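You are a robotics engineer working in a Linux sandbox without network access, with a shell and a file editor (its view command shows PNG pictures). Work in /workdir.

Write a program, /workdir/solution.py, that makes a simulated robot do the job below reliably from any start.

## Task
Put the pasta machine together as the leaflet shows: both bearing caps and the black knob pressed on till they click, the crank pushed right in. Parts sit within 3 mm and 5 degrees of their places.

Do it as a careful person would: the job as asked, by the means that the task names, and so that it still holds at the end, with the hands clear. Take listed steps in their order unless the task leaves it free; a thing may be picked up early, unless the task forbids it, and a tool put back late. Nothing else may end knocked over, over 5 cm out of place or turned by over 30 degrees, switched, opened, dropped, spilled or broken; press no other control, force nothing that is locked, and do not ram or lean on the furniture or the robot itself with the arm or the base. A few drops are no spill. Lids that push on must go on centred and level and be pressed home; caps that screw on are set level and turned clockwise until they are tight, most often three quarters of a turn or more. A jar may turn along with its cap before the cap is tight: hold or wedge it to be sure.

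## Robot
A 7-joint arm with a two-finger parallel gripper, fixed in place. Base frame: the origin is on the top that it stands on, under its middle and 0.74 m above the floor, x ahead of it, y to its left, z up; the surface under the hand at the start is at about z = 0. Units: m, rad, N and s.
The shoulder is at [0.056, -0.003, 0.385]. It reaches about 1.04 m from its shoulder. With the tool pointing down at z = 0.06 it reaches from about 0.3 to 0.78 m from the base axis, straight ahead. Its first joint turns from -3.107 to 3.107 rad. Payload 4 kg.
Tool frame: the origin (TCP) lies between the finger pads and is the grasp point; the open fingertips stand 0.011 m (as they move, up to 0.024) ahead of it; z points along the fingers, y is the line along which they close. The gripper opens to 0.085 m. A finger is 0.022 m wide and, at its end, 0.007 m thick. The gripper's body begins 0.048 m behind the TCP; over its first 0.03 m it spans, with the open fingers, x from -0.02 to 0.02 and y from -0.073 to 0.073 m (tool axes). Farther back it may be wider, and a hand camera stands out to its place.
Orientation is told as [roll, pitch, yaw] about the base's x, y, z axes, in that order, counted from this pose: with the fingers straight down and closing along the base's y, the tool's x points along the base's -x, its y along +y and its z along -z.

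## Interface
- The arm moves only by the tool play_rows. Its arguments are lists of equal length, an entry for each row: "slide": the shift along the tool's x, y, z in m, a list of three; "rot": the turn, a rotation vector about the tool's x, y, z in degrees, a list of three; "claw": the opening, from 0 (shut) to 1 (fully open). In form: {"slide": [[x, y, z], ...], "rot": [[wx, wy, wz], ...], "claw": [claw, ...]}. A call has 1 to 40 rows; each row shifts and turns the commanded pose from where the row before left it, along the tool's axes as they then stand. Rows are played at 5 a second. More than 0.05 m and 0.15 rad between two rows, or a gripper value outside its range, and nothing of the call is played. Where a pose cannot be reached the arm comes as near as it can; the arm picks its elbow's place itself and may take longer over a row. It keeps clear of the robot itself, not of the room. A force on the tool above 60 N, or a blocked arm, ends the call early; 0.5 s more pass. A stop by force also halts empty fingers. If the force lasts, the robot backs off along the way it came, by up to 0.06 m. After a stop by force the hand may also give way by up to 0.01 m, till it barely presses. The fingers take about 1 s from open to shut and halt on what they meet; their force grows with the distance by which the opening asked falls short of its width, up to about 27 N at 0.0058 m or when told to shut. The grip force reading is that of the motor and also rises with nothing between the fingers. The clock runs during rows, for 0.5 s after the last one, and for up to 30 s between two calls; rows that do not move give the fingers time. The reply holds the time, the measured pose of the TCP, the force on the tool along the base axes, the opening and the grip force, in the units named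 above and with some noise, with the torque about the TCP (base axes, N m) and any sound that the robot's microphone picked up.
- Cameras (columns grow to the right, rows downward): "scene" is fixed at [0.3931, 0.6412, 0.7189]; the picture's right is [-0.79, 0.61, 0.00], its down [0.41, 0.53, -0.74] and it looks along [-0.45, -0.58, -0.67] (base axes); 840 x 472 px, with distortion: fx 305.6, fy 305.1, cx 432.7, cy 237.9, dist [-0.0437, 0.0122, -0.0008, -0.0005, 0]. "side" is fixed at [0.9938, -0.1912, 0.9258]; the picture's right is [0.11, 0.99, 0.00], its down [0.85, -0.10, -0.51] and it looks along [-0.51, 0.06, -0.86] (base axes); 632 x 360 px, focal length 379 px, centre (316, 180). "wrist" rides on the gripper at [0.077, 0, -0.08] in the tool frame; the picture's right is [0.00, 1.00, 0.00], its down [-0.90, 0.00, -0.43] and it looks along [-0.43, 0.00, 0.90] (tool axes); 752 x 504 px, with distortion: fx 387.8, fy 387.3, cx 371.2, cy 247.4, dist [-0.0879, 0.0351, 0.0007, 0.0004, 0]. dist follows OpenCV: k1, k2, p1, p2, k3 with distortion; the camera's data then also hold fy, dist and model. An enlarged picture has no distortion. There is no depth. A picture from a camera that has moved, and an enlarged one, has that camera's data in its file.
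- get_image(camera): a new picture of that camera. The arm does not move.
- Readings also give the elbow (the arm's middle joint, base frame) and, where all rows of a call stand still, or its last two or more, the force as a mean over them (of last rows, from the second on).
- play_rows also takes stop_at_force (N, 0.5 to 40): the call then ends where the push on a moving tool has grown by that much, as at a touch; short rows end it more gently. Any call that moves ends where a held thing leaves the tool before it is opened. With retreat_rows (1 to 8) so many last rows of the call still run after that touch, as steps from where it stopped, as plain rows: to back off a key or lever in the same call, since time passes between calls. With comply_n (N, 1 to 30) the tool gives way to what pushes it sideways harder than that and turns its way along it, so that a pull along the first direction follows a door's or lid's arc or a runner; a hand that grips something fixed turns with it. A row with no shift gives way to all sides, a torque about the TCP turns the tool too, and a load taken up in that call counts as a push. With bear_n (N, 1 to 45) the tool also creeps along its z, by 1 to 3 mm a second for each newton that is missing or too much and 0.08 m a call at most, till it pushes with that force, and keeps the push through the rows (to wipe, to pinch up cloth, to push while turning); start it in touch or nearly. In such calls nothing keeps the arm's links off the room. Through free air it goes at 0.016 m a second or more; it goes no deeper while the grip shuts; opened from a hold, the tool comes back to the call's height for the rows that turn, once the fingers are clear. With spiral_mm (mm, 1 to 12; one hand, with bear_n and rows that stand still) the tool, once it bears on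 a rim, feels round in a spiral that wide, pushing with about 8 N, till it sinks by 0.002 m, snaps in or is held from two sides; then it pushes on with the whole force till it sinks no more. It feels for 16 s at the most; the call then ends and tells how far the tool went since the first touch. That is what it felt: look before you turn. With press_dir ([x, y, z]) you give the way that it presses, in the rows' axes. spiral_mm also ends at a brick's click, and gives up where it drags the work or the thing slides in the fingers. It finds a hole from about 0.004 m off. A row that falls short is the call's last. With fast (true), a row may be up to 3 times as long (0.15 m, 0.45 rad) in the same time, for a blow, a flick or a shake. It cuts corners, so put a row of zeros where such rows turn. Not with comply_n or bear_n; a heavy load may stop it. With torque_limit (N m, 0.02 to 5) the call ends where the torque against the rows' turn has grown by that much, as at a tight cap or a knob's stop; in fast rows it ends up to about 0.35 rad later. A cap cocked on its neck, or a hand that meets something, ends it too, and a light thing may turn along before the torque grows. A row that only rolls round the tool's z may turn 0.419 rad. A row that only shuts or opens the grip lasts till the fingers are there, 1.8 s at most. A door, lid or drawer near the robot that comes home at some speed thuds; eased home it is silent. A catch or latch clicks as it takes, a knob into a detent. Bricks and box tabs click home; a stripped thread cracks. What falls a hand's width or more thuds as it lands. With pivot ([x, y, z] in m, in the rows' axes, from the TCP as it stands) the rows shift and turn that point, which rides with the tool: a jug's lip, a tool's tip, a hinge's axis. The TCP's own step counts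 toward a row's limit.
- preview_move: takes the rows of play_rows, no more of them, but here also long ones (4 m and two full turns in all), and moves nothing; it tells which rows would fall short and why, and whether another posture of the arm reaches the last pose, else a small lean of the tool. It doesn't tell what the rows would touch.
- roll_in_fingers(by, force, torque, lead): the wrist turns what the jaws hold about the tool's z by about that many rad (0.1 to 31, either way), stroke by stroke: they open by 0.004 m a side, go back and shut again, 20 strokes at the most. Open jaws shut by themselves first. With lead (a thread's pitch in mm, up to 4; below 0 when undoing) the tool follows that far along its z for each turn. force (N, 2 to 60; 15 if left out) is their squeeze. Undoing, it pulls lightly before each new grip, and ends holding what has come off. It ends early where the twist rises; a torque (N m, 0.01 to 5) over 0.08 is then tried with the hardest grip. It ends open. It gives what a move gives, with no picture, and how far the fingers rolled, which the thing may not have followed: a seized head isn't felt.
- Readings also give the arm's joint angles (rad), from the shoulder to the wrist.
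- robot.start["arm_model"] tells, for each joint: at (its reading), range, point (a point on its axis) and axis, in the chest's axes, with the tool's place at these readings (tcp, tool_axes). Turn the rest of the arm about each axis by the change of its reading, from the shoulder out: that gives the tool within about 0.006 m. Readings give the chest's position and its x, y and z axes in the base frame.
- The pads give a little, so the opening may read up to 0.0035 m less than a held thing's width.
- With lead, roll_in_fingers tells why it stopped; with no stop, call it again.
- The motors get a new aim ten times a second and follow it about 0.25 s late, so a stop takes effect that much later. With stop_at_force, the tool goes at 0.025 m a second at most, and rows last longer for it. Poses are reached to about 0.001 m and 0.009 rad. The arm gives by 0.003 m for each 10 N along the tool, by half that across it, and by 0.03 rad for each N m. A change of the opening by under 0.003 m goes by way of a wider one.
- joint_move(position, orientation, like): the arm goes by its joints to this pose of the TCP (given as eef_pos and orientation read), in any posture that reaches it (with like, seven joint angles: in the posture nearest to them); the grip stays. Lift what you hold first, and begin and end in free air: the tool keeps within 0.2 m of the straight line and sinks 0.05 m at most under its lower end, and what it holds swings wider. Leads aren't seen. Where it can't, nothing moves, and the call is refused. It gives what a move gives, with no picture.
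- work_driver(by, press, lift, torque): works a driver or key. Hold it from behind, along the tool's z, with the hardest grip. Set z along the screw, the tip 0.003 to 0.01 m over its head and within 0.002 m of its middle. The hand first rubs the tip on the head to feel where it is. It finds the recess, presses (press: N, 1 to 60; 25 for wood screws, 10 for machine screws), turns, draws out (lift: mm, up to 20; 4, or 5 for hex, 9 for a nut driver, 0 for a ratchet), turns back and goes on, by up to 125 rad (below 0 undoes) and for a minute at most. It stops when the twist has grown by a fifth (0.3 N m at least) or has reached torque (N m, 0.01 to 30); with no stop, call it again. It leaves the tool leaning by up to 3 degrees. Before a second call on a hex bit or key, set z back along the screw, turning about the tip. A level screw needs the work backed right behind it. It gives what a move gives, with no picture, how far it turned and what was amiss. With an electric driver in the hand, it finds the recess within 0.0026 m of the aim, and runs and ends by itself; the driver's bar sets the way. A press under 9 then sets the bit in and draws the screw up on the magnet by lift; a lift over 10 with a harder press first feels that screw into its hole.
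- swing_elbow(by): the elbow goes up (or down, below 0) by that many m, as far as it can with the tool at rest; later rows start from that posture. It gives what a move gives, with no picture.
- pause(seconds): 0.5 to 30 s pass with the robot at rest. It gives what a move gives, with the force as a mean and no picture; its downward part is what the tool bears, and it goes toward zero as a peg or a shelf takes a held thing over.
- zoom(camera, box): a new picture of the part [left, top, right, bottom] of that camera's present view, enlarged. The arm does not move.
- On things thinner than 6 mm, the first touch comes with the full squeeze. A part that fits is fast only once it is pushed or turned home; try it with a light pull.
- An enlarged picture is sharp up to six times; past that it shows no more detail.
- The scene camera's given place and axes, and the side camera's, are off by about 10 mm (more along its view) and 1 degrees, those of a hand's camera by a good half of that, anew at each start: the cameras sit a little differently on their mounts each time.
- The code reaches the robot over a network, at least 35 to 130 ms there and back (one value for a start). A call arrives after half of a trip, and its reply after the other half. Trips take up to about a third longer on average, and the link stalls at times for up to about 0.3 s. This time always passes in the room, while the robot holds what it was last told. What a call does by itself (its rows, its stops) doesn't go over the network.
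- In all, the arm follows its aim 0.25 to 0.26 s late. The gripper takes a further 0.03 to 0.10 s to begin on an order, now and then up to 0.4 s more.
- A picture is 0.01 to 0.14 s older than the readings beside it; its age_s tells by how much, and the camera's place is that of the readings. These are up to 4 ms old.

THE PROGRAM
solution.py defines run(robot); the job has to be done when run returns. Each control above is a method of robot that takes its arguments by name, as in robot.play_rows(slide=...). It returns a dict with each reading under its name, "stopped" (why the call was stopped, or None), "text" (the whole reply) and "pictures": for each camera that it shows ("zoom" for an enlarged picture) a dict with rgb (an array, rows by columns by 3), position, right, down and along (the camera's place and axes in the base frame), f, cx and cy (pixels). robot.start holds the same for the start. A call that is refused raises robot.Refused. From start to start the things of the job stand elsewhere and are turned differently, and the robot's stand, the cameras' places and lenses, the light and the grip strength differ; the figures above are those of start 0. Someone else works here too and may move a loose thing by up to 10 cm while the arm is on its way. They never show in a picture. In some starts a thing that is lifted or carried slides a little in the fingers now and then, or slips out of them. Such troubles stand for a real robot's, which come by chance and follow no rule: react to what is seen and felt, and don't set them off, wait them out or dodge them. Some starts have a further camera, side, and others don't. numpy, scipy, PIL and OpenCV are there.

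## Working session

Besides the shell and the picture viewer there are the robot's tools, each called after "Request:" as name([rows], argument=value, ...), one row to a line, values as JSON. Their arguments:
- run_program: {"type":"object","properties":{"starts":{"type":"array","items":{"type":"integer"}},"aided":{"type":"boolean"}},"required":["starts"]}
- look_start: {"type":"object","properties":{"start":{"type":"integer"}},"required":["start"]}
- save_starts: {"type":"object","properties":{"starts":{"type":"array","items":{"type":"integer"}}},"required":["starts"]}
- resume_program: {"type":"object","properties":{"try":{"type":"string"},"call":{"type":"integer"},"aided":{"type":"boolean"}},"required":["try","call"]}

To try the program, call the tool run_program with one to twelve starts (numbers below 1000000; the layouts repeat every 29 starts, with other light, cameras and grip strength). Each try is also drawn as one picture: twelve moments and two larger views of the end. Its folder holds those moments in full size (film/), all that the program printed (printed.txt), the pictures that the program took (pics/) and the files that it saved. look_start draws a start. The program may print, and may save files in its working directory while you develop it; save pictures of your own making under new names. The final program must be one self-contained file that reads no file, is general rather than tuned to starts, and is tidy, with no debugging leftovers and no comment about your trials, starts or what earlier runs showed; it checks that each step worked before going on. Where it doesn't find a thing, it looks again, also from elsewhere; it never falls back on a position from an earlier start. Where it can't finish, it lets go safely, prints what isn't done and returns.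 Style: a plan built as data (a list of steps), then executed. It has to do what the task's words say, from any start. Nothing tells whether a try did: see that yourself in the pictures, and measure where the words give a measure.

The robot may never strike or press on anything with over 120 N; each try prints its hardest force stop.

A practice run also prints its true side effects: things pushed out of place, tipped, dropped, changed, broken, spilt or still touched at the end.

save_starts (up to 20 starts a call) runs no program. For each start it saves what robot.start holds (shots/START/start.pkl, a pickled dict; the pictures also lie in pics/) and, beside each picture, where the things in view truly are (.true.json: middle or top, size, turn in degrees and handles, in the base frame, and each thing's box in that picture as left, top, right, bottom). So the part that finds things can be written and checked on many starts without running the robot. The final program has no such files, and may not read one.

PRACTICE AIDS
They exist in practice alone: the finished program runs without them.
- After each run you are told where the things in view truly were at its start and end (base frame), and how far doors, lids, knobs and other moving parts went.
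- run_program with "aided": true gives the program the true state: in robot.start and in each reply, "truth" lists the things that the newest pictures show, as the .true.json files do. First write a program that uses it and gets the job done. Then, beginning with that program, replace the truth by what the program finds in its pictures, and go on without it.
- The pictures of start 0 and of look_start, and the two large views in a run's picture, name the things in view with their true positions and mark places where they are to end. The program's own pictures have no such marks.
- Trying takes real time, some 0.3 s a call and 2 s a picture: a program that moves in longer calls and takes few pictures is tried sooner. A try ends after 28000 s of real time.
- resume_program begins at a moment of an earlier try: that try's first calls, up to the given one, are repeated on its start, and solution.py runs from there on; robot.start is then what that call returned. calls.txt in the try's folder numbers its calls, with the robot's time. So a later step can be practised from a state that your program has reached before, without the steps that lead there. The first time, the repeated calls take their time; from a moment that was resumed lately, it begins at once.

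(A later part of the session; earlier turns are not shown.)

```bash
cd /workdir && cat src/10_head.py src/20_shapes.py
```

```text
"""Puts the pasta machine together in the order of its leaflet.

Things are found by matching models of their edges to the hand camera's pictures.
Poses are 4 x 4 matrices in metres; the models' dimensions are written in millimetres.
"""
import contextlib
import functools
import itertools
from dataclasses import dataclass, replace

import cv2
import numpy as np
from numpy.linalg import inv, norm
from scipy.ndimage import convolve1d, gaussian_filter
from scipy.spatial import ConvexHull, cKDTree
from scipy.spatial.transform import Rotation

MM = 1e-3
X, Y, Z = 0, 1, 2
UP = np.array([0.0, 0.0, 1.0])


class Trouble(Exception):
    """Something did not go as planned."""


class Slip(Trouble):
    """A held part has left the fingers."""


class NoWay(Trouble):
    """A move cannot be made."""


class Missing(Trouble):
    """A part is nowhere to be seen."""


# ---------------------------------------------------------------- poses

def pose(place=(0, 0, 0), axes=np.eye(3)):
    T = np.eye(4)
    T[:3, :3], T[:3, 3] = axes, place
    return T


def shift(x=0.0, y=0.0, z=0.0):
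    return pose(np.array([x, y, z]) * MM)


def turn(axis, degrees):
    T, a, b = np.eye(4), (axis + 1) % 3, (axis + 2) % 3
    cos, sin = np.cos(np.radians(degrees)), np.sin(np.radians(degrees))
    T[a, a], T[a, b], T[b, a], T[b, b] = cos, -sin, sin, cos
    return T


def from_vector(v):
    """The pose with this shift and rotation vector, or a stack of such poses."""
    T = np.zeros((*v.shape[:-1], 4, 4))
    T[..., :3, :3], T[..., :3, 3], T[..., 3, 3] = Rotation.from_rotvec(v[..., 3:]).as_matrix(), v[..., :3], 1
    return T


def to_vector(T):
    return np.r_[T[:3, 3], Rotation.from_matrix(T[:3, :3]).as_rotvec()]


def carry(T, points):
    return points @ T[:3, :3].T + T[:3, 3]


def apart(A, B):
    """Distance in mm and angle in degrees between two poses."""
    v = to_vector(inv(A) @ B)
    return norm(v[:3]) / MM, np.degrees(norm(v[3:]))


def between(A, B, share):
    v = to_vector(inv(A) @ B)
    return A @ from_vector(v * share)


def bearing(direction):
    return np.degrees(np.arctan2(direction[Y], direction[X]))


def flat(T):
    """The pose on the table that has the same place and heading."""
    return pose(T[:3, 3] * [1, 1, 0]) @ turn(Z, bearing(T[:3, X]))


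def spread(x, y, z, roll, pitch, yaw):
    """Standard deviations of a pose, given in mm and degrees."""
    return np.r_[np.array([x, y, z]) * MM, np.radians([roll, pitch, yaw])]


def directions(count):
    """Unit vectors spread evenly over all directions."""
    z, around = 1 - (2 * np.arange(count) + 1) / count, np.arange(count) * np.pi * (3 - 5 ** 0.5)
    return np.c_[np.sqrt(1 - z * z)[:, None] * np.c_[np.cos(around), np.sin(around)], z]


def wrap(angle):
    return (angle + np.pi) % (2 * np.pi) - np.pi
# ---------------------------------------------------------------- shapes

def box(x0, x1, y0, y1, z0, z1, rounding=0.0):
    corners = np.array(list(itertools.product((x0, x1), (y0, y1), (z0, z1))), float)
    if not rounding:
        return corners
    fan = np.array([c for c in itertools.product(range(5), repeat=3) if sum(c) == 4], float)
    fan /= norm(fan, axis=1)[:, None]
    side = np.sign(corners - corners.mean(0))
    return (corners[:, None] + rounding * side[:, None] * (fan - 1)).reshape(-1, 3)


def ring(axis, a, b, at, radius):
    t = np.linspace(0, 2 * np.pi, 24, endpoint=False)
    return np.insert(np.c_[a + radius * np.cos(t), b + radius * np.sin(t)], axis, at, axis=1)


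def rod(axis, a, b, *profile):
    return np.vstack([ring(axis, a, b, at, radius) for at, radius in profile])


def both_ends(*solids):
    return [solid * [side, 1, 1] for solid in solids for side in (-1, 1)]


def both_sides(*solids):
    return [solid * [1, side, 1] for solid in solids for side in (-1, 1)]


def skin(solids, step=8.0):
    """Points over convex solids, for checking clearances."""
    points = []
    for solid in solids:
        corners = solid[::1 + len(solid) // 17]
        points += [np.linspace(a, b, int(norm(b - a) / step) + 2) for a, b in itertools.combinations(corners, 2)]
    points = np.vstack([*solids, *points])
    return points[np.unique(np.round(points / (step / 2)), axis=0, return_index=True)[1]] * MM


def planes_of(solid):
    faces = ConvexHull(solid * MM).equations
    return faces[np.unique(faces.round(5), axis=0, return_index=True)[1]]


def outside(planes, points):
    """About how far outside a convex solid each point is."""
    return (points @ planes[:, :3].T + planes[:, 3]).max(1)


def passage(planes, eye, rays):
    """Where rays from the eye enter and leave a convex solid, as shares of their length."""
    slope = rays @ planes[:, :3].T + 1e-12
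    cut = -(planes @ np.r_[eye, 1] + 1e-5) / slope
    return np.where(slope < 0, cut, 0).max(1), np.where(slope > 0, cut, np.inf).min(1)


class Shape:
    """Convex solids less a hollow, with their edges and outlines on their faces. `painted` solids show the colour."""

    def __init__(self, colour, solids, outlines=(), painted=None, hollow=None, creased=True):
        self.colour, self.solids = colour, solids
        self.planes, self.hollow = [planes_of(solid) for solid in solids], None if hollow is None else planes_of(hollow)
        self.paint = skin([solid - np.clip(0.5 * (solid - solid.mean(0)), -5, 5) for solid in painted or solids])
        edges = []
        for index, points in enumerate(solids):
            hull = ConvexHull(points * MM)
            faces = hull.equations
            for f, neighbours in enumerate(hull.neighbors):
                for corner, g in enumerate(neighbours):
                    if g > f and faces[f, :3] @ faces[g, :3] < 0.9999:
                        ends = hull.points[np.delete(hull.simplices[f], corner)]
                        edges.append((*ends, faces[f], faces[g], index))
        for points, normal in outlines:
            face = np.r_[normal, -points[0] @ normal * MM]
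            edges += [(a * MM, b * MM, face, face, -1) for a, b in zip(points, np.roll(points, 1, 0))]
        self.start, self.end, self.left, self.right, self.owner = map(np.array, zip(*edges))
        self.sharp = creased & (np.sum(self.left[:, :3] * self.right[:, :3], 1) < 0.8) | (self.owner < 0)
        self.skin = skin(solids)
        self.boxes = np.array([[points.min(0), points.max(0)] for points in solids]) * MM
        self.corners = box(*np.c_[self.boxes[:, 0].min(0), self.boxes[:, 1].max(0)].ravel())
        self.middle = self.corners.mean(0)
        self.hull = np.vstack(solids)[ConvexHull(np.vstack(solids)).vertices] * MM

    def sight(self, eye, points, owner=None):
        """What share of the way from the eye to each point is clear of the shape, all in the shape's own axes."""
        rays, clear = points - eye, np.ones(len(points))
        for index, (planes, limits) in enumerate(zip(self.planes, self.boxes)):
            slab = (limits[:, None] - eye) / (rays + 1e-12)
            near = np.flatnonzero(slab.min(0).max(1) < np.minimum(slab.max(0).min(1), clear))
            if owner is not None:
                near = near[owner[near] != index]
            enter, leave = passage(planes, eye, rays[near])
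            if self.hollow is not None:
                into, out = passage(self.hollow, eye, rays[near])
                enter = np.where((into <= enter) & (enter < out), out, enter)
            clear[near] = np.where(enter < np.minimum(leave, clear[near]), enter, clear[near])
        return clear

    def hides(self, eye, points, owner=None):
        return (1 - self.sight(eye, points, owner)) * norm(points - eye, axis=1) > 0.4 * MM

    def visible_edges(self, eye, step):
        """Points along the edges that the eye sees, their directions, and which are contours."""
        left, right = self.left @ np.r_[eye, 1] > 0, self.right @ np.r_[eye, 1] > 0
        seen = np.flatnonzero((left ^ right) | (left & right & self.sharp))
        lengths = norm(self.end[seen] - self.start[seen], axis=1)
        total = np.cumsum(lengths)
        at = np.arange(step / 2, total[-1], step)
        i = np.searchsorted(total, at)
        edge = seen[i]
        along = (self.end[edge] - self.start[edge]) / lengths[i, None]
        points = self.end[edge] - along * (total[i] - at)[:, None]
        free = ~self.hides(eye, points, self.owner[edge])
        return points[free], along[free], (left ^ right)[edge][free]

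    def distance(self, points, limit):
        """About how near the points come to the shape, up to `limit`."""
        points = points[np.all((points > self.corners[0] - limit) & (points < self.corners[-1] + limit), 1)]
        for planes, (low, high) in zip(self.planes, self.boxes):
            beyond = np.maximum(low - points, points - high)
            to_box = norm(np.maximum(beyond, 0), axis=1) + np.minimum(beyond.max(1), 0)
            near = to_box < limit
            if near.any():
                gaps = np.maximum(to_box[near], outside(planes, points[near]))
                if self.hollow is not None:
                    gaps = np.maximum(gaps, -outside(self.hollow, points[near]))
                limit = min(limit, gaps.min())
        return limit


def frame_shape():
    """The origin is on the table between the cheeks; +x is the crank's side and -y the front."""
    cheek = [box(76.3, 92, -35.8, 35.8, 10.1, 65.9), box(76.3, 92, -8.1, 8.1, 65.9, 114.7),
             *both_sides(box(76.3, 92, 18.9, 35.8, 65.9, 114.7)), box(91.9, 100.9, -37.6, 37.6, 9.9, 114.7, 2.7)]
    red = [box(-142.7, -100.4, -21.8, 21.8, 50, 94.6, 4), *both_ends(*cheek)]
    base, rail = box(-104.8, 104.8, -99.6, 59.6, 0, 10.1, 2.1), box(-59.6, 59.6, 29.1, 32.9, 9, 11.8, 1.3)
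    knob_pin = rod(Z, -125, 0, (94.6, 3.9), (105, 3.9), (106.6, 3.1))
    socket = rod(X, -13.5, 95, (100.9, 13), (124.3, 13), (125, 11.8))
    bracket, front_pin = box(79.5, 98.8, -83.8, -35.8, 52.9, 65), rod(Z, 89, -72, (65, 3.9), (80.7, 3.9), (82.9, 2.8))
    steel = [base, *both_sides(rail), knob_pin, socket, *both_ends(bracket, front_pin)]
    label = np.array([[-44.9, -93, 10.1], [44.9, -93, 10.1], [44.9, -77.2, 10.1], [-44.9, -77.2, 10.1]])
    return Shape('red', red + steel, [(label, UP), (ring(X, -13.5, 95, 125, 5.2), np.eye(3)[X])], painted=red)


def tray_shape():
    def level(z, radius):
        corner = ring(Z, 0, 0, z, radius)[:7] + [68.3, 22.5, 0]
        return np.vstack([corner, corner[::-1] * [-1, 1, 1], corner * [-1, -1, 1], corner[::-1] * [1, -1, 1]])
    body = np.vstack([level(0, 2.4), level(0.9, 4.3), level(2.8, 5.3), level(18.7, 5.3), level(19.7, 4.7)])
    return Shape('green', [body], [(level(19.7, 2.9), UP)], hollow=np.vstack([level(2.4, 2.9), level(99, 2.9)]))


def scraper_shape():
    blade = np.vstack([box(-74, 74, -8, 8, 0, 10), box(-74, 74, -2.4, 2.4, 0, 16.4)])
    block = np.vstack([box(76.6, 90.8, -4.8, 4.8, 1.5, 23.9), box(76.6, 90.8, -3.4, 3.4, 0, 1.5)])
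    return Shape('pale', [blade, *both_ends(box(74, 76.6, -4.5, 4.5, 1.5, 13.8), block)])


def roller_shape():
    return Shape('pale', [rod(X, 0, 0, (-74.6, 12.5), (74.6, 12.5)),
                          *both_ends(rod(X, 0, 0, (74.6, 4.9), (88.9, 4.9), (90.8, 3.9)))])


def cap_shape():
    leg = np.vstack([box(-7, 7, 8.8, 18.2, 2.9, 13.9), box(-7, 7, 10, 16.9, 0, 2.9)])
    return Shape('black', [box(-7.6, 7.6, -26.8, 26.8, 13.9, 29.9, 1.3), *both_sides(leg),
                           rod(Z, 0, 0, (29.9, 3.8), (39.8, 3.8), (41.9, 2.6))])


def hopper_shape():
    slope = ((17.9, 0), (26.9, 45.9))
    side = np.array([[x, y - wall, z] for x in (-69.1, 69.1) for y, z in slope for wall in (0, 2.7)])
    end = np.array([[x, y * s, z] for x in (69.1, 71.9) for y, z in slope for s in (-1, 1)])
    holes = [(hole, UP) for hole in both_ends(ring(Z, 84.1, 0, 23.7, 4.5))]
    return Shape('pale', [*both_sides(side), *both_ends(end, box(71.9, 95, -12, 12, 18.2, 23.7))], holes)


def lid_shape():
    return Shape('orange', [box(-72.8, 72.8, -27.7, 27.7, 7.2, 10.4), box(-67.5, 67.5, -20.6, 20.6, 0, 7.2),
                            rod(Z, 0, 0, (10.4, 7.7), (17.2, 7.7)),
                            rod(Z, 0, 0, (17.2, 7.7), (19.6, 10.9), (30.6, 10.9), (32, 10.2))])


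def noodle_shape():
    holes = [(hole, side * UP) for z, side in ((32.5, 1), (25, -1)) for hole in both_ends(ring(Z, 88.9, 0, z, 4.6))]
    red = both_ends(box(66.5, 74.8, -23.7, 23.7, 0, 50.6, 2.8))
    steel = [box(-66.5, 66.5, -21.3, 21.3, 20, 35.8), *both_sides(box(-67, 67, 21.3, 24, 0, 44.5)),
             *both_ends(box(74.8, 99.8, -10.9, 10.9, 25, 32.5))]
    return Shape('red', red + steel, holes, painted=both_ends(box(66.5, 74.8, -23.7, 23.7, 40, 50.6)))


def crank_shape():
    """The tip is at the origin, the shaft lies along +x and the arm along +y."""
    def bend(x, y, start):
        angles = np.linspace(start, start + 90, 5)
        return np.vstack([carry(pose((x, y, 0)) @ turn(Z, angle), ring(Y, 5.2, 0, 0, 4.9)) for angle in angles])
    steel = [rod(X, 0, 0, (0, 3.9), (0.9, 4.9), (54, 4.9)), rod(Y, 55.8, 0, (2, 4.9), (66, 4.9)),
             rod(X, 67.9, 0, (58, 4.9), (69, 4.9)), bend(50.6, 5.2, -90), bend(61, 62.7, 90)]
    handle = rod(X, 67.9, 0, (68.4, 7.8), (101.6, 11), (124.2, 9.1), (125.6, 7.8))
    return Shape('pale', [*steel, handle], painted=steel, creased=False)


def knob_shape():
    return Shape('black', [rod(Z, 0, 0, (0, 16), (18.4, 16), (19.6, 15.3))], 3 * [(ring(Z, 0, 0, 0, 4.1), -UP)])


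def roller_rest_shape():
    posts = both_sides(box(47, 63, 13.5, 19.5, 7.6, 13.3), box(47, 63, 40.5, 46.5, 7.6, 13.3))
    return Shape('wood', [box(-47, 47, -6, 6, 0, 7.6), *both_ends(box(47, 63, -55, 55, 0, 7.6), *posts)])


def leaflet_shape():
    """A card that leans back on a prop; the origin is the middle of its foot."""
    def strip(x0, x1, low, high):
        return np.array([[x, 153 * up + back, 265 * up] for x in (x0, x1) for up in (low, high) for back in (0, 2)])
    prism = np.array([[x, y, z] for x in (-210, 210) for y, z in ((0, 0), (153, 265), (193, 0))])
    return Shape('pale', [prism], painted=[strip(-210, 210, 0, 0.04), *both_ends(strip(195, 210, 0, 1))])


def stand_shape():
    """The robot's own foot, plate and pole."""
    return Shape('black', [box(-96, 118, -134, 218, 66, 98), rod(Z, 0, 40, (0, 110), (66, 110)),
                           rod(Z, 60, 0, (98, 50), (440, 50)), rod(Z, -56, 178, (98, 32), (1200, 32))])


def finger_reach(gap):
    """How far the fingertips stand ahead of the TCP at this opening; both in mm."""
    return min(24.0, np.sqrt(57 ** 2 - (gap / 2 - 5) ** 2) - 32)


def hand_solids(gap):
    """The fingers with their linkage, the hand's body, its camera and the wrist, in tool axes."""
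    def slab(half_width, *outline):
        return np.array([[x, y, z] for x in (-half_width, half_width) for y, z in outline])
    y, tip = gap / 2, finger_reach(gap)
    finger = slab(11, (y, tip), (y + 7, tip), (y + 13, tip - 30), (y + 13, tip - 38), (y, tip - 38))
    knuckle = slab(14, (y, tip - 38), (y + 15, tip - 34), (y + 32, tip - 48), (y + 32, tip - 57))
    outer = slab(17, (y + 19, tip - 51), (y + 32, tip - 51), (69, tip - 97), (55, tip - 106))
    inner = slab(19.5, (y + 2, tip - 42), (y + 13, tip - 42), (19, -78), (7, -78))
    return [*both_sides(finger, knuckle, outer, inner), box(-30, 30, -40, 40, -110, -63),
            box(-60, -30, -21, 21, -122, -76), box(66, 100, -18, 18, -110, -74),
            box(40, 92, -46, 46, -172, -140), rod(Z, 0, 0, (-350, 47), (-110, 45))]
```

```bash
cd /workdir && cat src/60_plan.py src/65_hand.py
```

```text
# ---------------------------------------------------------------- the plan

EITHER_END = turn(Z, 0), turn(Z, 180)


def across(axis, width, *points):
    """Holds whose pads close along this axis on these points: each as axes whose y is that line, and the width."""
    line = turn(Z, 90), np.eye(4), turn(X, 90)
    return [(shift(*point) @ line[axis], width) for point in points]


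def slantwise(angle, width, *points):
    """Holds whose closing line is turned by this angle from y toward z."""
    return [(shift(*point) @ turn(X, angle), width) for point in points]


def all_round(width, *points):
    """Holds on a rod that lies along x."""
    return [hold for angle in range(0, 180, 15) for hold in slantwise(angle, width, *points)]


@dataclass(frozen=True, eq=False)
class Kind:
    """A sort of part: how it looks, how it may lie, and how the fingers hold it."""
    name: str
    shape: Shape
    width: float                   # between the pads, mm
    hold: tuple                    # middle of the patch that the pads press on, mm
    depth: float                   # how far below that the fingertips may go, mm
    tilt: float = 15               # the tilt of the hand that shows the held part best, degrees
    sides: tuple = EITHER_END      # the sides from which the hand may take it
    offsets: tuple = (0,)          # other holds along the part, mm
    lift: float = 10               # how far it is lifted straight off the table, mm
    rests: tuple = (np.eye(4),)    # how it lies ready on the table, then how else it may lie there
    twins: tuple = (0, 180)        # turns about its z that leave it looking the same, degrees
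    weight: float = 0.4            # N
    spin: int = None               # the axis about which its turn does not matter
    holds: list = ()               # the holds by which it is taken up when it has fallen
    halfway: tuple = ()            # how it may lie between upside down and upright


@dataclass(frozen=True, eq=False)
class Step:
    title: str
    kind: Kind
    seat: np.ndarray               # the part's place in the frame's axes
    gates: tuple                   # how far from there it enters narrow places, mm
    slack: float = 8               # how far the fingers open there, mm
    leans: tuple = (np.eye(4),)    # how it may be held against that place when the fingers let go
    way: tuple = (0, 0, 1)         # the side that it comes from
    press: tuple = None            # finger gap and height for pressing on it, mm
    clicks: bool = False


ON_ITS_SIDE = (turn(X, 90),)
ALL_ROUND = tuple(range(0, 360, 30))
CRANK_LYING = shift(z=5.1) @ turn(Y, -4.8) @ turn(X, -2.4)
CRANK_OVERTURNED = shift(z=5.1) @ turn(Y, -4.8) @ turn(X, 182.4)
TRAY = Kind('crumb tray', tray_shape(), 56, (0, 0, 15), 7, offsets=(0, 6, 12), halfway=ON_ITS_SIDE,
            holds=[*across(Y, 56, (0, 0, 10), (25, 0, 10), (50, 0, 10)), *across(Z, 19.7, (0, 22, 10), (40, 22, 10))])
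SCRAPER = Kind('scraper', scraper_shape(), 16, (0, 0, 6), 4.5, tilt=5, offsets=(5,), halfway=ON_ITS_SIDE,
               holds=[*across(Y, 16, (0, 0, 5), (28, 0, 5), (55, 0, 5)),
                      *across(Z, 16.4, (0, 0, 8.2), (28, 0, 8.2), (55, 0, 8.2)),
                      *across(X, 14.2, (83.7, 0, 23), (83.7, 0, 29)), *across(Y, 9.6, (83.7, 0, 14))])
ROLLER = Kind('steel roller', roller_shape(), 25, (0, 0, 0), 7, tilt=10, lift=20, rests=(shift(z=20.2), shift(z=12.5)),
              weight=2.8, spin=X, holds=all_round(25, (0, 0, 0), (20, 0, 0), (45, 0, 0)))
CAP = Kind('bearing cap', cap_shape(), 54, (0, 0, 23), 6.5, tilt=0, halfway=(turn(Y, 90),),
           holds=[*across(Y, 54, (0, 0, 22)), *across(X, 15.2, (0, 0, 22), (0, 16, 20)), *across(Z, 30, (0, 15, 15))])
HOPPER = Kind('hopper', hopper_shape(), 54, (0, 0, 45), 18, halfway=(turn(X, 79),),
              holds=[*across(Y, 54, (0, 0, 42), (40, 0, 42)), *across(Y, 47, (0, 0, 18), (50, 0, 18)),
                     *across(X, 2.8, (70.5, 0, 36), (70.5, 8, 41), (70.5, -8, 41), (70.5, 0, 9)),
                     *across(Z, 46, (0, 19, 23))])
LID = Kind('hopper lid', lid_shape(), 21.8, (0, 0, 25), 12, tilt=10,
           holds=[*across(Y, 21.8, (0, 0, 25)), *across(X, 21.8, (0, 0, 25)),
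                  *across(Y, 55.4, (0, 0, 9), (25, 0, 9), (50, 0, 9)), *across(Z, 10.4, (28, 17, 5.2), (62, 0, 5.2))])
NOODLE = Kind('noodle attachment', noodle_shape(), 48, (0, 0, 37), 8, weight=5.4, halfway=ON_ITS_SIDE,
              holds=[*across(Y, 48, (0, 0, 34), (20, 0, 34), (0, 0, 14), (20, 0, 14)),
                     *across(Z, 44.5, (0, 18, 22.2), (20, 18, 22.2)), *slantwise(43, 65, (0, 0, 22.2), (20, 0, 22.2))])
CRANK = Kind('crank', crank_shape(), 10, (35, 0, 0), 6, tilt=0, sides=(*EITHER_END, turn(X, 180), turn(Y, 180)),
             rests=(CRANK_LYING, CRANK_OVERTURNED), twins=(0,), weight=1,
             holds=[*all_round(10, (35, 0, 0)), *all_round(21, (98, 67.9, 0)),
                    *across(X, 10, (55.8, 34, 0)), *across(Z, 10, (55.8, 34, 0))])
KNOB = Kind('gap knob', knob_shape(), 32, (0, 0, 12), 7, tilt=0, sides=tuple(turn(Z, yaw) for yaw in ALL_ROUND),
            twins=ALL_ROUND, spin=Z, halfway=ON_ITS_SIDE,
            holds=[*across(Y, 32, (0, 0, 10)), *across(Z, 19.6, (0, 4, 9.8))])
PLAINEST_FIRST = TRAY, LID, NOODLE, HOPPER, ROLLER, SCRAPER, KNOB, CAP, CRANK

ON_PIN_TIPS = shift(z=27 + 12) @ turn(X, 19) @ shift(z=-27)
ARM_RAISED = tuple(shift(x=6) @ turn(X, side * angle) for angle in (90, 75, 60, 45) for side in (1, -1))
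PLAN = [
    Step('crumb tray between the rails', TRAY, shift(0, 0, 10.1), (105, 3)),
    Step('rear scraper into its slots', SCRAPER, shift(0, 13.5, 65.9), (49,), slack=6, press=(0, 16.4)),
    Step('front scraper into its slots', SCRAPER, shift(0, -13.5, 65.9), (49,), slack=4, press=(0, 16.4)),
    Step('rear roller into its slots', ROLLER, shift(0, 13.5, 95), (32,), slack=6, press=(0, 12.5)),
    Step('front roller into its slots', ROLLER, shift(0, -13.5, 95), (32,), slack=5, press=(0, 12.5),
         leans=(turn(X, 48), turn(X, 55))),
    Step('left bearing cap on till it clicks', CAP, shift(-84.1, 0, 100.9), (13.5,), press=(30, 30), clicks=True),
    Step('right bearing cap on till it clicks', CAP, shift(84.1, 0, 100.9), (13.5,), press=(30, 30), clicks=True),
    Step('hopper onto the pins of the caps', HOPPER, shift(0, 0, 113), (12,)),
    Step('lid onto the hopper', LID, shift(0, 0, 152.2), (7,), press=(0, 32)),
    Step('noodle attachment onto the front pins', NOODLE, shift(0, -72, 40), (6,), slack=6, leans=(ON_PIN_TIPS,)),
    Step('crank right into its socket', CRANK, shift(101, -13.5, 95) @ turn(X, -90), (18,), way=(1, 0, 0),
         leans=ARM_RAISED),
    Step('knob on till it clicks', KNOB, shift(-125, 0, 94.6), (12,), press=(0, 19.6), clicks=True),
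]
# These parts lie open and unfastened while the work goes on, so their steps are checked again at the end.
SECOND_CHECKS = [step for step in PLAN if step.kind in (LID, NOODLE, CRANK)]
# ---------------------------------------------------------------- moving among the things

FRAME, LEAFLET, ROLLER_REST, STAND = frame_shape(), leaflet_shape(), roller_rest_shape(), stand_shape()
TABLE = 'table'
ROOM_BEHIND = 0.27                 # how far past the shoulder, toward the machine's back, the hand may go
EMPTY = 0.5                        # the gap of fingers that have shut on nothing, mm
HEIGHTS = np.array([0.07, 0.09, 0.12, 0.15, 0.18, 0.21, 0.24, 0.28, 0.33, 0.40])
SIDESTEPS = [np.eye(4)] + [turn(Z, way) @ shift(x=far) @ turn(Z, -way)
                           for far in (10, 20, 35, 50, 70) for way in range(0, 360, 45)]


@dataclass(eq=False)
class Part:
    kind: Kind
    pose: np.ndarray

    @property
    def middle(self):
        return carry(self.pose, self.kind.shape.middle)

    @property
    def skin(self):
        return carry(self.pose, self.kind.shape.skin)

    def sits(self, seat, leeway=1):
        """Whether it has this pose, to within so many times the tolerance."""
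        offsets = np.array([to_vector(inv(self.pose @ turn(Z, twin)) @ seat) for twin in self.kind.twins]) / leeway
        if self.kind.spin is not None:
            offsets[:, 3 + self.kind.spin] = 0
        return np.any((norm(offsets[:, :3], axis=1) < 2.5 * MM) & (np.degrees(norm(offsets[:, 3:], axis=1)) < 4.2))

    def coincides(self, other, tolerance):
        """Whether the two are alike and fill the same space, to within so many mm."""
        return self.kind is other.kind and cKDTree(self.skin).query(other.skin)[0].max() < tolerance * MM


@dataclass(eq=False)
class Grip:
    cost: float
    pose: np.ndarray               # the tool's, in the part's axes
    width: float                   # between the pads, mm
    opening: float                 # between the pads as they come, mm

    def clears(self, shape):
        """Whether the open hand can come to this grip without touching the shape."""
        points = hand_skin(round(self.opening))
        return all(shape.distance(carry(self.pose @ shift(z=-back), points), 3 * MM) > 2 * MM for back in (0, 12, 24))


def levelled(kind, T):
    """The pose of a round part, spun so that its y is level and its z is as upright as can be."""
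    if kind.spin is None:
        return T
    return max((T @ turn(kind.spin, angle) for angle in range(360)), key=lambda U: U[Z, Z] + U[Z, X] - abs(U[Z, Y]))


def grounded(kind, T):
    """The pose, turned like this one, in which a part lies on the table with its middle over the origin."""
    return pose(-np.r_[carry(T, kind.shape.middle)[:2], carry(T, kind.shape.hull)[:, Z].min()]) @ T


class Bench:
    """What is known to be where: the frame, the leaflet, the loose parts, and the steps whose parts are fitted."""

    def __init__(self):
        self.frame = self.leaflet = self.roller_rest = self.table = None
        self.loose, self.fitted = [], []
        self.astray = []               # parts that fell, or were otherwise not where they should be, as last known

    def things(self, *without):
        placed = [(shape, shape, T) for shape, T in ((FRAME, self.frame), (LEAFLET, self.leaflet),
                                                     (ROLLER_REST, self.roller_rest), (STAND, np.eye(4)))]
        placed += [(part, part.kind.shape, part.pose) for part in self.loose]
        placed += [(step, step.kind.shape, self.frame @ step.seat) for step in self.fitted]
        return [(shape, T) for thing, shape, T in placed if T is not None and thing not in without]

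    def clearance(self, points, *without):
        """How far the points stay from the table, the wall behind it and the things on it, in mm up to 30."""
        lowest = points[:, Z].min()
        least = 30 * MM if TABLE in without else min(lowest + 5 * MM * (lowest > 0), 30 * MM)
        if self.frame is not None:
            least = min(least, ROOM_BEHIND - ((points - SHOULDER) @ self.frame[:3, Y]).max())
        for shape, T in self.things(*without):
            margin = 8 * MM if shape is LEAFLET else 0
            least = shape.distance(carry(inv(T), points), least + margin) - margin
        return least / MM

    def hand_room(self, tool, gap, *without):
        points = carry(tool, hand_skin(round(gap)))
        return self.clearance(np.vstack([points, forearm(tool)]) if wrist_of(tool)[Z] < 0.34 else points, *without)

    def free_spots(self, part):
        """Places for a part within the stretch of table where things lay at first; near and roomy ones come first."""
        (axes, low, high), spots = self.table, []
        footprint = carry(grounded(part.kind, part.kind.rests[0]), part.kind.shape.skin)[::3] * [1, 1, 0]
        for x, y, yaw in itertools.product(*np.linspace(low, high, 19).T, range(0, 360, 30)):
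            spot = pose((x, y, 0)) @ turn(Z, yaw)
            points = carry(spot, footprint)
            inside = min((points[:, :2] - low).min(), (high - points[:, :2]).min()) / MM
            if inside > 0:
                spot, points = axes @ spot, carry(axes, points)
                above = np.vstack([points + 0.005 * UP, points + 0.055 * UP])
                room = min(self.clearance(above, part, TABLE), inside + 15)
                if room > 14:
                    way, stretch = norm((spot[:3, 3] - part.middle)[:2]), abs(norm(spot[:3, 3]) - 0.5)
                    spots.append((way + 2 * stretch - room / 70, spot))
        return [spot for _, spot in sorted(spots, key=lambda option: option[0])]

    def open_seats(self, kind):
        return [self.frame @ step.seat for step in PLAN if step.kind is kind and step not in self.fitted]

    def could_be(self, part):
        """Whether a part could lie like this: on the table and clear of the other things, or about where it belongs."""
        return (self.clearance(part.skin, ROLLER_REST) > -5 and self.beyond(part.skin).min() == 0
                or any(part.sits(seat, 6) for seat in self.open_seats(part.kind)))

    def beyond(self, places):
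        """How far these places lie out of the arm's reach, or in front of where things lay at first."""
        far = np.maximum(norm(places[:, :2], axis=1) - 0.95, 0)
        if self.table is None:
            return far
        axes, low, _ = self.table
        return np.maximum(low[Y] - 0.05 - carry(inv(axes), places)[:, Y], far)

    def wanted(self, kind):
        return sum(step.kind is kind and step not in self.fitted for step in PLAN)

    def lose(self, part):
        self.loose = [other for other in self.loose if other is not part]
        self.astray.append(part)

    @contextlib.contextmanager
    def instead(self, part, stand_in):
        """For a while, reckons with another part in place of this one."""
        loose, self.loose = self.loose, [*(other for other in self.loose if other is not part), stand_in]
        try:
            yield stand_in
        finally:
            self.loose = loose

    def update(self, seen):
        """Takes in the parts that a survey has seen. One that may be a fallen part only gives a lead."""
        for kind in PLAINEST_FIRST:
            known, alike = ([part for part in parts if part.kind is kind] for parts in (self.loose, seen))
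            new = [part for part in alike if not any(part.coincides(other, 10) for other in known)]
            gone = [part for part in known if not any(part.coincides(other, 10) for other in alike)]
            if any(part.kind is kind for part in self.astray):
                self.astray += new
            else:
                self.loose = [part for part in self.loose if part not in gone[:len(new)]] + new
        if self.table is None and seen:
            extent = carry(inv(self.frame), np.vstack([carry(self.frame, FRAME.hull), *(part.skin for part in seen)]))
            self.table = self.frame, extent[:, :2].min(0), extent[:, :2].max(0) + [0, 0.1]
        rollers = [part.pose for part in seen if part.kind is ROLLER]
        if len(rollers) == 2 and abs(apart(*rollers)[0] - 60) < 5:
            self.roller_rest = flat(pose(np.mean(rollers, 0)[:3, 3], rollers[0][:3, :3]))


@functools.cache
def hand_skin(gap):
    return skin(hand_solids(gap))


@functools.cache
def hand_corners(gap):
    return np.vstack(hand_solids(gap)) * MM


def view_of(target, heading, tilt, distance):
    """The tool pose whose camera looks at the target, standing on its `heading` side."""
    return (pose(target) @ turn(Z, heading) @ TOOL_DOWN @ turn(Y, tilt - CAMERA_TILT) @ shift(z=-distance)
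            @ turn(Y, CAMERA_TILT) @ pose(-CAMERA_AT))


class Hand(Arm):
    """The arm with its camera and the part that it holds, keeping clear of what is on the bench."""

    def __init__(self, robot, bench):
        super().__init__(robot)
        self.bench, self.mount = bench, np.eye(4)
        self.held = self.in_hand = self.width = None

    @property
    def load(self):
        """The held part, where it now is."""
        return Part(self.held.kind, self.tool @ self.in_hand)

    def call(self, control, goal, **arguments):
        stopped = super().call(control, goal, **arguments)
        if self.held and self.gap < EMPTY:
            raise Slip('it is no longer in the fingers')
        return stopped

    def photo(self):
        reply = self.robot.get_image(camera='wrist')
        self.listen(reply)
        return Picture(reply['pictures']['wrist'], self.tool, self.gap, self.mount)

    def room(self, tool):
        room = self.bench.hand_room(tool, self.gap)
        if self.held:
            room = min(room, self.bench.clearance(carry(tool @ self.in_hand, self.held.kind.shape.skin)))
        return room

    def keeps(self, room, path):
        return all(self.room(T) >= room for T in path)

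    def way_out(self, start):
        """The nearest pose beside this one from which the hand can rise, and the room that it has on the way."""
        here = self.room(start)
        for room in (8, min(here, 8) - 2, min(here, 8) - 4):
            for aside in SIDESTEPS:
                beside = aside @ start
                if (self.keeps(room, straight(beside, raised(beside, 0.28), 10))
                        and self.keeps(min(room, here - 1), straight(start, beside, 5))
                        and reachable(beside) >= reachable(start)):
                    return beside, room
        return start, -np.inf

    def travel(self, goal):
        """Goes up, across and down to the goal, by the shortest such way that is clear of everything."""
        if self.room(goal) < -3:
            raise NoWay('there is no room for the hand')
        for lowest, room in ((0, 15), (0.2, 15), (0.27, 6)):
            with contextlib.suppress(NoWay):
                for up, down in self.ways(goal, lowest, room):
                    note('travel', up[-1][Z,3], down[-1][Z,3], self.joints, joints_for(down[-1]))
                    self.go([T for T in up[1:] if T[Z, 3] > self.aim[Z, 3] - MM])
                    if self.can_swing(self.joints, down[-1], room / 3):
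                        self.swing(joints_for(down[-1]))
                        return self.go(down[-2::-1])
        raise NoWay('there is no clear way')

    def ways(self, goal, lowest, room):
        """Paths up from here and up from the goal, between whose tops the arm can swing; the lowest come first."""
        ups, downs = ([path for path in self.ways_up(start) if path[-1][Z, 3] > lowest] for start in (self.aim, goal))
        downs = [down for down in downs if reachable(*down[::-1], leeway=0.08)]
        for up, down in sorted(itertools.product(ups, downs), key=lambda way: sum(path[-1][Z, 3] ** 2 for path in way)):
            if up[-1][Z, 3] > self.aim[Z, 3] - MM and self.can_swing(postures(up, self.joints)[-1], down[-1], room):
                yield up, down

    def ways_up(self, start):
        """The clear paths from a pose, by way of one beside it, up to each of the heights."""
        beside, room = self.way_out(start)
        paths = [[start] + straight(start, beside, 8) * (not np.allclose(start, beside))]
        for height in HEIGHTS[HEIGHTS > start[Z, 3] + 0.01]:
            rise = straight(paths[-1][-1], raised(beside, height))
            if self.keeps(room, rise):
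                paths.append(paths[-1] + rise)
        return paths

    def can_swing(self, joints, goal, room):
        path = swung(joints, joints_for(goal))
        low = min(T[Z, 3] for T in path) < 0.06 and apart(path[0], goal)[0] > 30
        return not low and self.keeps(room, path)

    def rise(self):
        beside = self.way_out(self.aim)[0]
        self.play(straight(self.aim, beside, 8) + straight(beside, raised(beside, 0.3)))
        self.aim = self.tool

    def shift_by(self, offset, pace=8):
        self.go(straight(self.aim, pose(offset * MM) @ self.aim, pace))

    def look_from(self, views):
        """A picture from the first of these tool poses that the open hand can take."""
        for T in views:
            if reachable(T) and self.bench.hand_room(T, 85) > 16:
                self.travel(T)
                self.fingers(85)
                return self.photo()
        raise NoWay('there is no place to look from')

    def look_at_held(self):
        """Takes a picture and brings the pose of the part in the fingers up to date, if enough of it shows."""
        picture, kind, before = self.photo(), self.held.kind, self.tool @ self.in_hand
        axes = self.tool @ shift(z=finger_reach(self.width) - 7)
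        with contextlib.suppress(Trouble):
            found, support = confirm([picture], kind.shape, before, self.bench.things(), axes,
                                     HELD_STILL, ROLLING if kind is CRANK else SLIDING)
            note('held', Part(kind, found), picture, support, to_vector(inv(axes) @ found @ inv(before) @ axes), self.gap, self.reply['contact_force'])
            if support > 0.35:
                self.in_hand = inv(self.tool) @ found
        return picture

    def draw_out(self, distance):
        """Draws the held part out of where it lies: upward if that way is clear, else along the roomiest line."""
        def crowding(way):
            rooms = np.array([self.room(pose(way * far * MM) @ start) for far in steps])
            tight, touching = np.maximum(np.minimum(steps / 3, 4) - rooms, 0), np.maximum(-rooms, 0)
            return np.sum(tight + 3 * touching) + 2 * (1 - way[Z])
        start, steps = self.aim, distance * np.array([0.15, 0.3, 0.5, 0.75, 1])
        ways = [UP] if crowding(UP) < 3 else sorted([UP, *directions(120)[:56]], key=crowding)
        if any(self.load.sits(seat, 6) for seat in self.bench.open_seats(self.held.kind)):
            ways = [UP, *ways]
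        for way in ways[:4]:
            note('draw out', way, distance)
            if not self.feel(pose(way * distance * MM) @ start, 5, 16):
                return
            self.play(straight(self.aim, start, 4))
        self.put_down()
        raise Trouble('it is stuck')

    def put_down(self):
        """Lowers the held part onto whatever is under it and lets go."""
        height = self.load.skin[:, Z].min()
        self.feel(pose(-UP * (height + 3 * MM)) @ self.aim, 4, 6)
        self.bench.lose(self.load)
        self.let_go(12, 40)

    def let_go(self, slack, distance=20):
        """Opens the fingers a little and draws them off."""
        self.fingers(self.width + slack)
        note('open', self.gap, self.reply['contact_force'], self.reply['text'])
        self.held = None
        self.shift_by(-distance * self.aim[:3, Z], 7)
```

```bash
cd /workdir && sed -n 1,330p src/70_job.py
```

```text
# ---------------------------------------------------------------- taking stock

# Each view is a target in the frame's axes, a heading away from the robot, a tilt and a distance.
OVERVIEWS = [((-200, 0, 0), 0, 25, 560), ((180, 0, 0), 0, 10, 560)]
FAR_VIEWS = [((0, -15, 60), 35, 15, 420), ((0, -15, 60), -20, 0, 290), ((0, -15, 60), -75, 10, 330)]
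NEAR_VIEWS = [((0, -40, 50), -70, -20, 170), ((-90, 0, 100), -120, 0, 150), ((90, -10, 100), -120, 0, 150),
              ((90, -10, 100), 70, 10, 140), ((-90, 0, 100), 70, 10, 140), ((0, -40, 50), 120, -20, 180)]
REGIONS = [(0, -120, 0), (-250, -110, 0), (230, -110, 0), (230, 100, 0), (0, 120, 0), (-250, 100, 0)]
SEARCH_VIEWS = [(region, 0, 20, 380) for region in REGIONS]
FROM_ALL_SIDES = (-135, -10), (-65, -15), (0, 25), (0, -10), (65, -15), (135, -10)


class Stocktaker:
    """Looks over the table and tells the bench what is where."""

    def __init__(self, hand):
        self.hand, self.bench = hand, hand.bench
        self.tint, self.measured = None, False

    def views(self, views):
        """Pictures from these views, or from poses like them; views that cannot be had are left out."""
        pictures = []
        for target, heading, tilt, distance in views:
            target = carry(self.bench.frame, np.array(target) * MM)
            poses = [view_of(target, bearing(target - SHOULDER) + heading, tilt + lean, distance + more)
                     for lean in (0, -15, 15, -25, 30) for more in (0, 25, 50, 100, -50)]
            with contextlib.suppress(NoWay):
                pictures.append(self.hand.look_from(poses))
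        return pictures

    def find_frame(self):
        """Makes sure from high above that the frame is where it was, or else finds it."""
        bench, pictures = self.bench, []
        for heading in (0, -25, 25):
            pictures.append(self.hand.look_from([view_of(ahead(heading, 0.38), heading, 25, 680)]))
            if self.tint is None:
                self.tint = table_tint(pictures[0])
            if bench.frame is not None:
                found, support = refine(pictures, FRAME, bench.frame, bench.things(FRAME), bench.frame, ON_TABLE)
                note('frame check', support, apart(found, bench.frame))
                if support > 0.6:
                    if apart(found, bench.frame)[0] > 2.5 or apart(found, bench.frame)[1] > 1:
                        bench.frame, self.measured = found, False
                    return pictures
            found = Survey(pictures, self.tint, [(STAND, np.eye(4))], bench.beyond).find(FRAME)
            if found is not None:
                bench.frame, self.measured = found, False
                return pictures
        raise Trouble('the frame was not found')

    def measure_frame(self, pictures, earlier=()):
        """Sets the frame's pose and the camera's mount from these pictures, and corrects earlier ones by it."""
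        bench, hand = self.bench, self.hand
        frame, mount, support = calibrate(pictures, FRAME, bench.frame, bench.things(FRAME), hand.mount)
        note('frame', len(pictures), frame, to_vector(mount), support)
        if support < 0.45:
            raise Trouble('the views of the frame do not agree')
        bench.frame, hand.mount = frame, mount
        for picture in earlier:
            picture.pose = picture.stated @ mount

    def survey(self, pictures):
        """The parts that lie ready on the table."""
        bench = self.bench
        survey = Survey(pictures, self.tint, bench.things(LEAFLET, *bench.loose), bench.beyond)
        leaflet = survey.find(LEAFLET)
        bench.leaflet = bench.leaflet if leaflet is None else leaflet
        found = [(kind, survey.find(kind.shape, kind.rests, 180 if 180 in kind.twins else 360))
                 for kind in PLAINEST_FIRST for _ in range(bench.wanted(kind))]
        return [Part(kind, T) for kind, T in found if T is not None]

    def take_stock(self):
        """Measures the frame, and lists the loose parts."""
        bench = self.bench
        pictures, far = [*self.find_frame(), *self.views(OVERVIEWS)], []
        if not self.measured:
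            far = self.views(FAR_VIEWS)
            self.measure_frame(far, pictures)
        seen = self.survey(pictures + far)
        if not bench.loose and (bench.leaflet is None or len(seen) + len(bench.astray) < len(PLAN) - len(bench.fitted)):
            seen = self.survey(pictures + far + self.views(SEARCH_VIEWS))
        bench.update(seen)
        note('stock', *bench.loose, 'astray', *bench.astray)
        if not self.measured:
            self.measure_frame(far + self.views(NEAR_VIEWS))
            self.measured = True

    def look_round(self, kind, place, distance, hints=()):
        """The likeliest poses of a part near this place, as seen from all sides."""
        bench = self.bench
        target = carry(inv(bench.frame), place) / MM
        with bench.instead(None, Part(kind, hints[0])) if hints else contextlib.nullcontext():
            pictures = self.views([(target, heading, tilt, distance) for heading, tilt in FROM_ALL_SIDES])
        if not pictures:
            return []
        hints = [*hints, *(seat for seat in bench.open_seats(kind) if norm((seat[:3, 3] - place)[:2]) < 0.15)]
        found = sightings(Survey(pictures, self.tint, bench.things(), bench.beyond), kind.shape, place, hints)
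        note('sightings', kind, found[:4], pictures)
        return [sighting for sighting in found if sighting.evidence > 15 and bench.could_be(Part(kind, sighting.pose))]

    def hunt(self, kind):
        """Finds a part that may lie anyhow: first where it was last known to be, then all over the table."""
        bench, searched = self.bench, []
        leads = [(part.middle, [part.pose]) for part in reversed(bench.astray) if part.kind is kind]
        for place, hints in leads + [(carry(bench.frame, np.array(region) * MM), []) for region in REGIONS]:
            if all(norm((place - other)[:2]) > 0.09 for other in searched):
                searched.append(place)
                found = self.look_round(kind, place * [1, 1, 0] + 0.03 * UP, 320, hints)
                hints = [sighting.pose for sighting in found if sighting.share > 0.2][:3]
                closer = self.look_round(kind, Part(kind, hints[0]).middle, 200, hints) if hints else []
                if closer and closer[0].share > 0.3:
                    bench.astray = [part for part in bench.astray if part.kind is not kind]
                    bench.loose.append(Part(kind, levelled(kind, closer[0].pose)))
                    return bench.loose[-1]
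        raise Missing(f'the {kind.name} was not found')


# ---------------------------------------------------------------- carrying out the plan

ATTEMPTS, SEARCHES, PUSHES = 14, 3, 2
LIGHTLY, FIRMLY = 8, 40            # N
APPROACH = 28                      # how far from a grip the fingers stop for a last look, mm
TOPPLING = 70                      # how far a part gets if it topples away from the hand, mm
HANGING_LOOSE, SOCKET_MOUTH = shift(x=8) @ turn(Z, 4), shift(x=24)
NUDGES = [(0, 0, 0), (0, 0, 0), (0, 0.8, 0), (0, -0.8, 0), (0.8, 0, 0.8), (-0.8, 0, -0.8)]


def usual_grips(part):
    """The grips by which a part is put in."""
    kind = part.kind
    for side, tilt, offset in itertools.product(kind.sides, range(-60, 65, 5), kind.offsets):
        T = shift(*kind.hold) @ side @ shift(x=offset) @ TOOL_DOWN @ turn(Y, tilt)
        slants = np.array([np.radians(tilt), np.arccos(np.clip(-(part.pose @ T)[Z, Z], -1, 1))])
        if np.abs(slants).max() < 1.1:
            past = np.min((kind.depth - 11 * np.abs(np.sin(slants))) / np.cos(slants))
            T = T @ shift(z=past - finger_reach(kind.width))
            cost = abs(tilt - kind.tilt) / 10 + abs(offset) / 10 + strain(part.pose @ T)
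            yield Grip(cost, T, kind.width, kind.width + 14)


def any_grips(part):
    """The grips by which a part may be taken up, however it lies, with the hand clear of the table."""
    kind = part.kind
    for (line, width), twin, angle, side in itertools.product(kind.holds, kind.twins, range(0, 360, 10), EITHER_END):
        axes = turn(Z, twin) @ line @ turn(Y, angle) @ side
        slant = np.degrees(np.arccos(np.clip(-(part.pose @ axes)[Z, Z], -1, 1)))
        for past in (12, 8, 4, 1, -2) if slant < 78 else ():
            T = axes @ shift(z=past - finger_reach(width))
            if min(carry(part.pose @ T, hand_corners(gap))[:, Z].min() for gap in (width, width + 12)) > 1.2 * MM:
                lever = norm(np.cross(line[:3, 3] - kind.shape.middle, line[:3, Y])) / MM
                cost = (12 - past) ** 2 / 50 + lever * (1 + kind.weight) / 40 + (slant / 40) ** 2
                yield Grip(cost, T, width, width + 10)


def release(kind, rest, grip):
    """The cost of setting a part down so that it comes to this rest, and the pose in which to let go of it.

    Where the hand would meet the table, the part is tilted on a whole edge: from a corner it would tumble.
    """
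    back = -(rest @ grip.pose)[:3, Z]
    sides = [back] if kind.spin == Z else sorted([*rest.T[:3], *-rest.T[:3]], key=lambda side: -side[:2] @ back[:2])
    return min((tilted_release(kind, rest, grip, side) for side in sides[:2]), key=lambda option: option[0])


def tilted_release(kind, rest, grip, side):
    """The cost and the pose of a release with this side of the part raised, but less than would topple it."""
    body, hand = carry(rest, kind.shape.hull), carry(rest @ grip.pose, hand_corners(grip.opening))
    back, tilts = -(rest @ grip.pose)[:3, Z], np.radians(np.arange(0, 91, 3))
    heading = turn(Z, bearing(side))[:3, :3]
    ups = np.outer(np.cos(tilts), UP) + np.outer(np.sin(tilts), heading[:, X])
    lowest, slants = (body @ ups.T).min(0), np.degrees(np.arccos(np.clip(ups @ back, -1, 1)))
    heights, middles = np.maximum(lowest - (hand @ ups.T).min(0) + MM, 0), ups @ carry(rest, kind.shape.middle) - lowest
    toppling = tilts[1 + np.argmax(np.diff(middles[1:], append=0) < 0)]
    falls = heights + middles - middles[0]
    costs = (4 * (tilts > 0) + 9 * (tilts / toppling) ** 2 + heights / (2 * MM) + falls / MM * (2 + kind.weight) / 40
             + (slants / 50) ** 2 + 99 * ((slants > 78) | (tilts > toppling)))
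    i = costs.argmin()
    edge = body[(body @ ups[i]).argmin()]
    tipped = from_vector(np.r_[edge * [1, 1, 0] + heights[i] * UP, -tilts[i] * heading[:, Y]]) @ pose(-edge)
    return costs[i], tipped @ rest


@dataclass(eq=False)
class Landing:
    """A way for a part to lie on the table after it has been set down."""
    rest: np.ndarray
    cost: float = 0                # of what is then left to do till it lies ready
    onward: list = ()              # the grips that do it, in the axes of the spot where it lies


def landings(part):
    """The ways in which a part may be set down: ready, or else so that one more move makes it ready."""
    kind = part.kind
    found = [Landing(grounded(kind, rest)) for rest in kind.rests]
    ready = [landing.rest for landing in found]
    for rest, twins in ((part.pose, (0,)), *((side, kind.twins) for side in kind.halfway)):
        rest = grounded(kind, rest)
        options = sorted(((grip.cost + min(release(kind, goal, grip)[0] for goal in ready), grip)
                          for grip in any_grips(Part(kind, rest))), key=lambda option: option[0])
        options = list(itertools.islice((option for option in options if option[1].clears(kind.shape)), 12))
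        if options:
            least = min(options[0][0], 60)
            onward = [replace(grip, pose=rest @ grip.pose) for cost, grip in options if cost < options[0][0] + 2]
            found += [Landing(rest @ turn(Z, twin), 3 + least, onward) for twin in twins]
    return found


class Job:
    def __init__(self, robot):
        self.bench = Bench()
        self.hand = Hand(robot, self.bench)
        self.stocktaker = Stocktaker(self.hand)
        self.tried = []

    # -------- picking up and setting down

    def misgiving(self, part, grip):
        """A cost for each grip like this one that has been tried in vain, so that others get their turn."""
        likes = [turn(Z, twin) @ grip.pose @ side for twin in part.kind.twins for side in EITHER_END]
        unlike = [min(norm((T - tried)[:3] / [1.4, 1.4, 1.4, 0.025]) for T in likes) for tried in self.tried]
        return 5 * np.exp(-np.square(unlike)).sum()

    def room_for(self, part, grip):
        """How far the open hand stays from the things round the part as it comes to grip it, in mm."""
        tool = part.pose @ grip.pose
        return min(self.bench.hand_room(tool @ shift(z=-back), grip.opening - 2, part) for back in (0, 14, APPROACH))

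    def fitting_grip(self, step, part):
        """The grip that suits both taking the part and putting it in, and the pose in which it goes in; or None."""
        bench, least, best = self.bench, np.inf, None
        back = pose(bench.frame[:3, :3] @ step.way * 30 * MM)
        seats = [(rank, step.seat @ lean @ turn(Z, twin))
                 for rank, lean in enumerate(step.leans) for twin in step.kind.twins]
        options = [(grip.cost + rank + strain(bench.frame @ seat @ grip.pose) + self.misgiving(part, grip), grip, seat)
                   for grip in usual_grips(part) if reachable(part.pose @ grip.pose) for rank, seat in seats]
        for cost, grip, seat in sorted(options, key=lambda option: option[0]):
            tool = bench.frame @ seat @ grip.pose
            if cost < least and reachable(back @ tool) and within_reach(tool) and within_reach(part.pose @ grip.pose):
                here, there = self.room_for(part, grip), bench.hand_room(tool, grip.width + step.slack, part)
                cost += max(0, 6 - here) + max(0, 7 - there) / 2
                if here > 0 and there > -3 and cost < least:
                    least, best = cost, (grip, seat)
        note('grip', least, best and self.room_for(part, best[0]), best and best[0].pose, best and joints_for(part.pose @ best[0].pose), best and joints_for(bench.frame @ best[1] @ best[0].pose))
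        return best

    def can_take(self, part, grip):
        return within_reach(part.pose @ grip.pose) and self.room_for(part, grip) > 4

    def places(self, step, part, grip, landing, spots):
        """Where to let go of a part held this way so that the work can go on, and how it should then lie."""
        bench, tipped = self.bench, release(part.kind, landing.rest, grip)[1]
        onward = [replace(other, pose=inv(landing.rest) @ other.pose) for other in landing.onward]

        def roomy(spot):
            tool = spot @ tipped @ grip.pose
            lying = (carry(spot @ T, part.kind.shape.skin) for T in (tipped, landing.rest))
            leaving = (pose(UP * 4 * MM) @ tool @ shift(z=-back) for back in (0, 40))
            return (reachable(tool) and strain(tool) < 1.7 and within_reach(tool)
                    and all(bench.clearance(points, part, TABLE) > 8 for points in lying)
                    and all(bench.hand_room(T, grip.opening, part) > 8 for T in leaving))

        def safe_to_topple(spot):
            away = (tipped @ grip.pose)[:3, Z] * [1, 1, 0]
            points = carry(spot @ pose(away * TOPPLING * MM) @ landing.rest, part.kind.shape.skin)
            return bench.clearance(points, part, TABLE) > 15 and not bench.beyond(points).any()

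        safest_first = (itertools.islice(filter(roomy, chosen(safe_to_topple, spots)), 40 if onward else 20)
                        for chosen in (filter, itertools.filterfalse))
        for spot in itertools.chain.from_iterable(safest_first):
            with bench.instead(part, Part(part.kind, spot @ landing.rest)) as stand_in:
                if onward:
                    suits = any(self.can_take(stand_in, other) for other in onward)
                else:
                    suits = self.fitting_grip(step, stand_in)
            if suits:
                yield spot @ tipped, spot @ landing.rest

    def righting_grip(self, step, part):
        """The grip that brings a part nearest to lying ready."""
        spots, goals, options, clear = self.bench.free_spots(part), landings(part), [], []
        for grip in any_grips(part):
            if reachable(tool := part.pose @ grip.pose):
                cost = grip.cost + strain(tool) + self.misgiving(part, grip)
                options += [(cost + goal.cost + release(part.kind, goal.rest, grip)[0], grip, goal) for goal in goals]
        for cost, grip, goal in sorted(options, key=lambda option: option[0]):
            if cost > 99 or sum(option[0] < cost for option in clear) >= 30:
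                break
            if sum(option[2] is goal for option in clear if option[0] < cost) < 10 and grip.clears(part.kind.shape):
                if within_reach(part.pose @ grip.pose) and (room := self.room_for(part, grip)) > 0:
                    clear.append((cost + max(0, 4 - room) ** 2 / 2, grip, goal))
        for cost, grip, goal in sorted(clear, key=lambda option: option[0]):
            if any(self.places(step, part, grip, goal, spots)):
                note('righting', part, len(options), cost, grip.cost, grip.pose, grip.width, self.room_for(part, grip), goal.rest, goal.cost, release(part.kind, goal.rest, grip)[1])
                return grip
        self.bench.lose(part)
        raise Trouble('there is no way to hold it')

    def look_at(self, part, picture):
        """Brings the pose of a loose part up to date, unless other things hide it."""
        shape, others, middle = part.kind.shape, self.bench.things(part), pose(part.middle)
        if not in_view(picture, shape, part.pose, others):
            return
        found = refine([picture], shape, part.pose, others, middle, ON_TABLE)[0]
        backing = Match(picture, shape, found, others, 4).backing(flat(found))
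        note('look', Part(part.kind, found), picture, backing, to_vector(inv(middle) @ found @ inv(part.pose) @ middle))
        if backing < 0.42 or norm(carry(found, shape.middle) - part.middle) > 8 * MM:
            raise Trouble('it is not where it was')
        part.pose = found

    def reach_for(self, part, grip):
        """Closes the fingers on a loose part."""
        hand = self.hand

        def tool(back=0):
            return part.pose @ grip.pose @ shift(z=-back)

        self.look_at(part, hand.look_from(aside @ raised(pose(UP * up * MM) @ tool(100 - up), 0)
                                          for aside in SIDESTEPS for up in (40, 70, 100)))
        hand.fingers(grip.opening)
        hand.travel(tool(APPROACH))
        hand.settle(tool(APPROACH), 1.0)
        self.look_at(part, hand.photo())
        self.tried.append(grip.pose)
        if not hand.feel(tool(), 4, 6):
            hand.settle(tool(), 0.8, 2)
        elif apart(hand.tool, tool())[0] > 2.5:
            hand.play(straight(hand.aim, tool(APPROACH), 6))
            raise Trouble('the fingers met something on their way')
        hand.fingers(0)
        note('closed', hand.gap, hand.reply['grasp_force'], hand.reply['contact_force'], to_vector(inv(tool()) @ hand.tool))
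```

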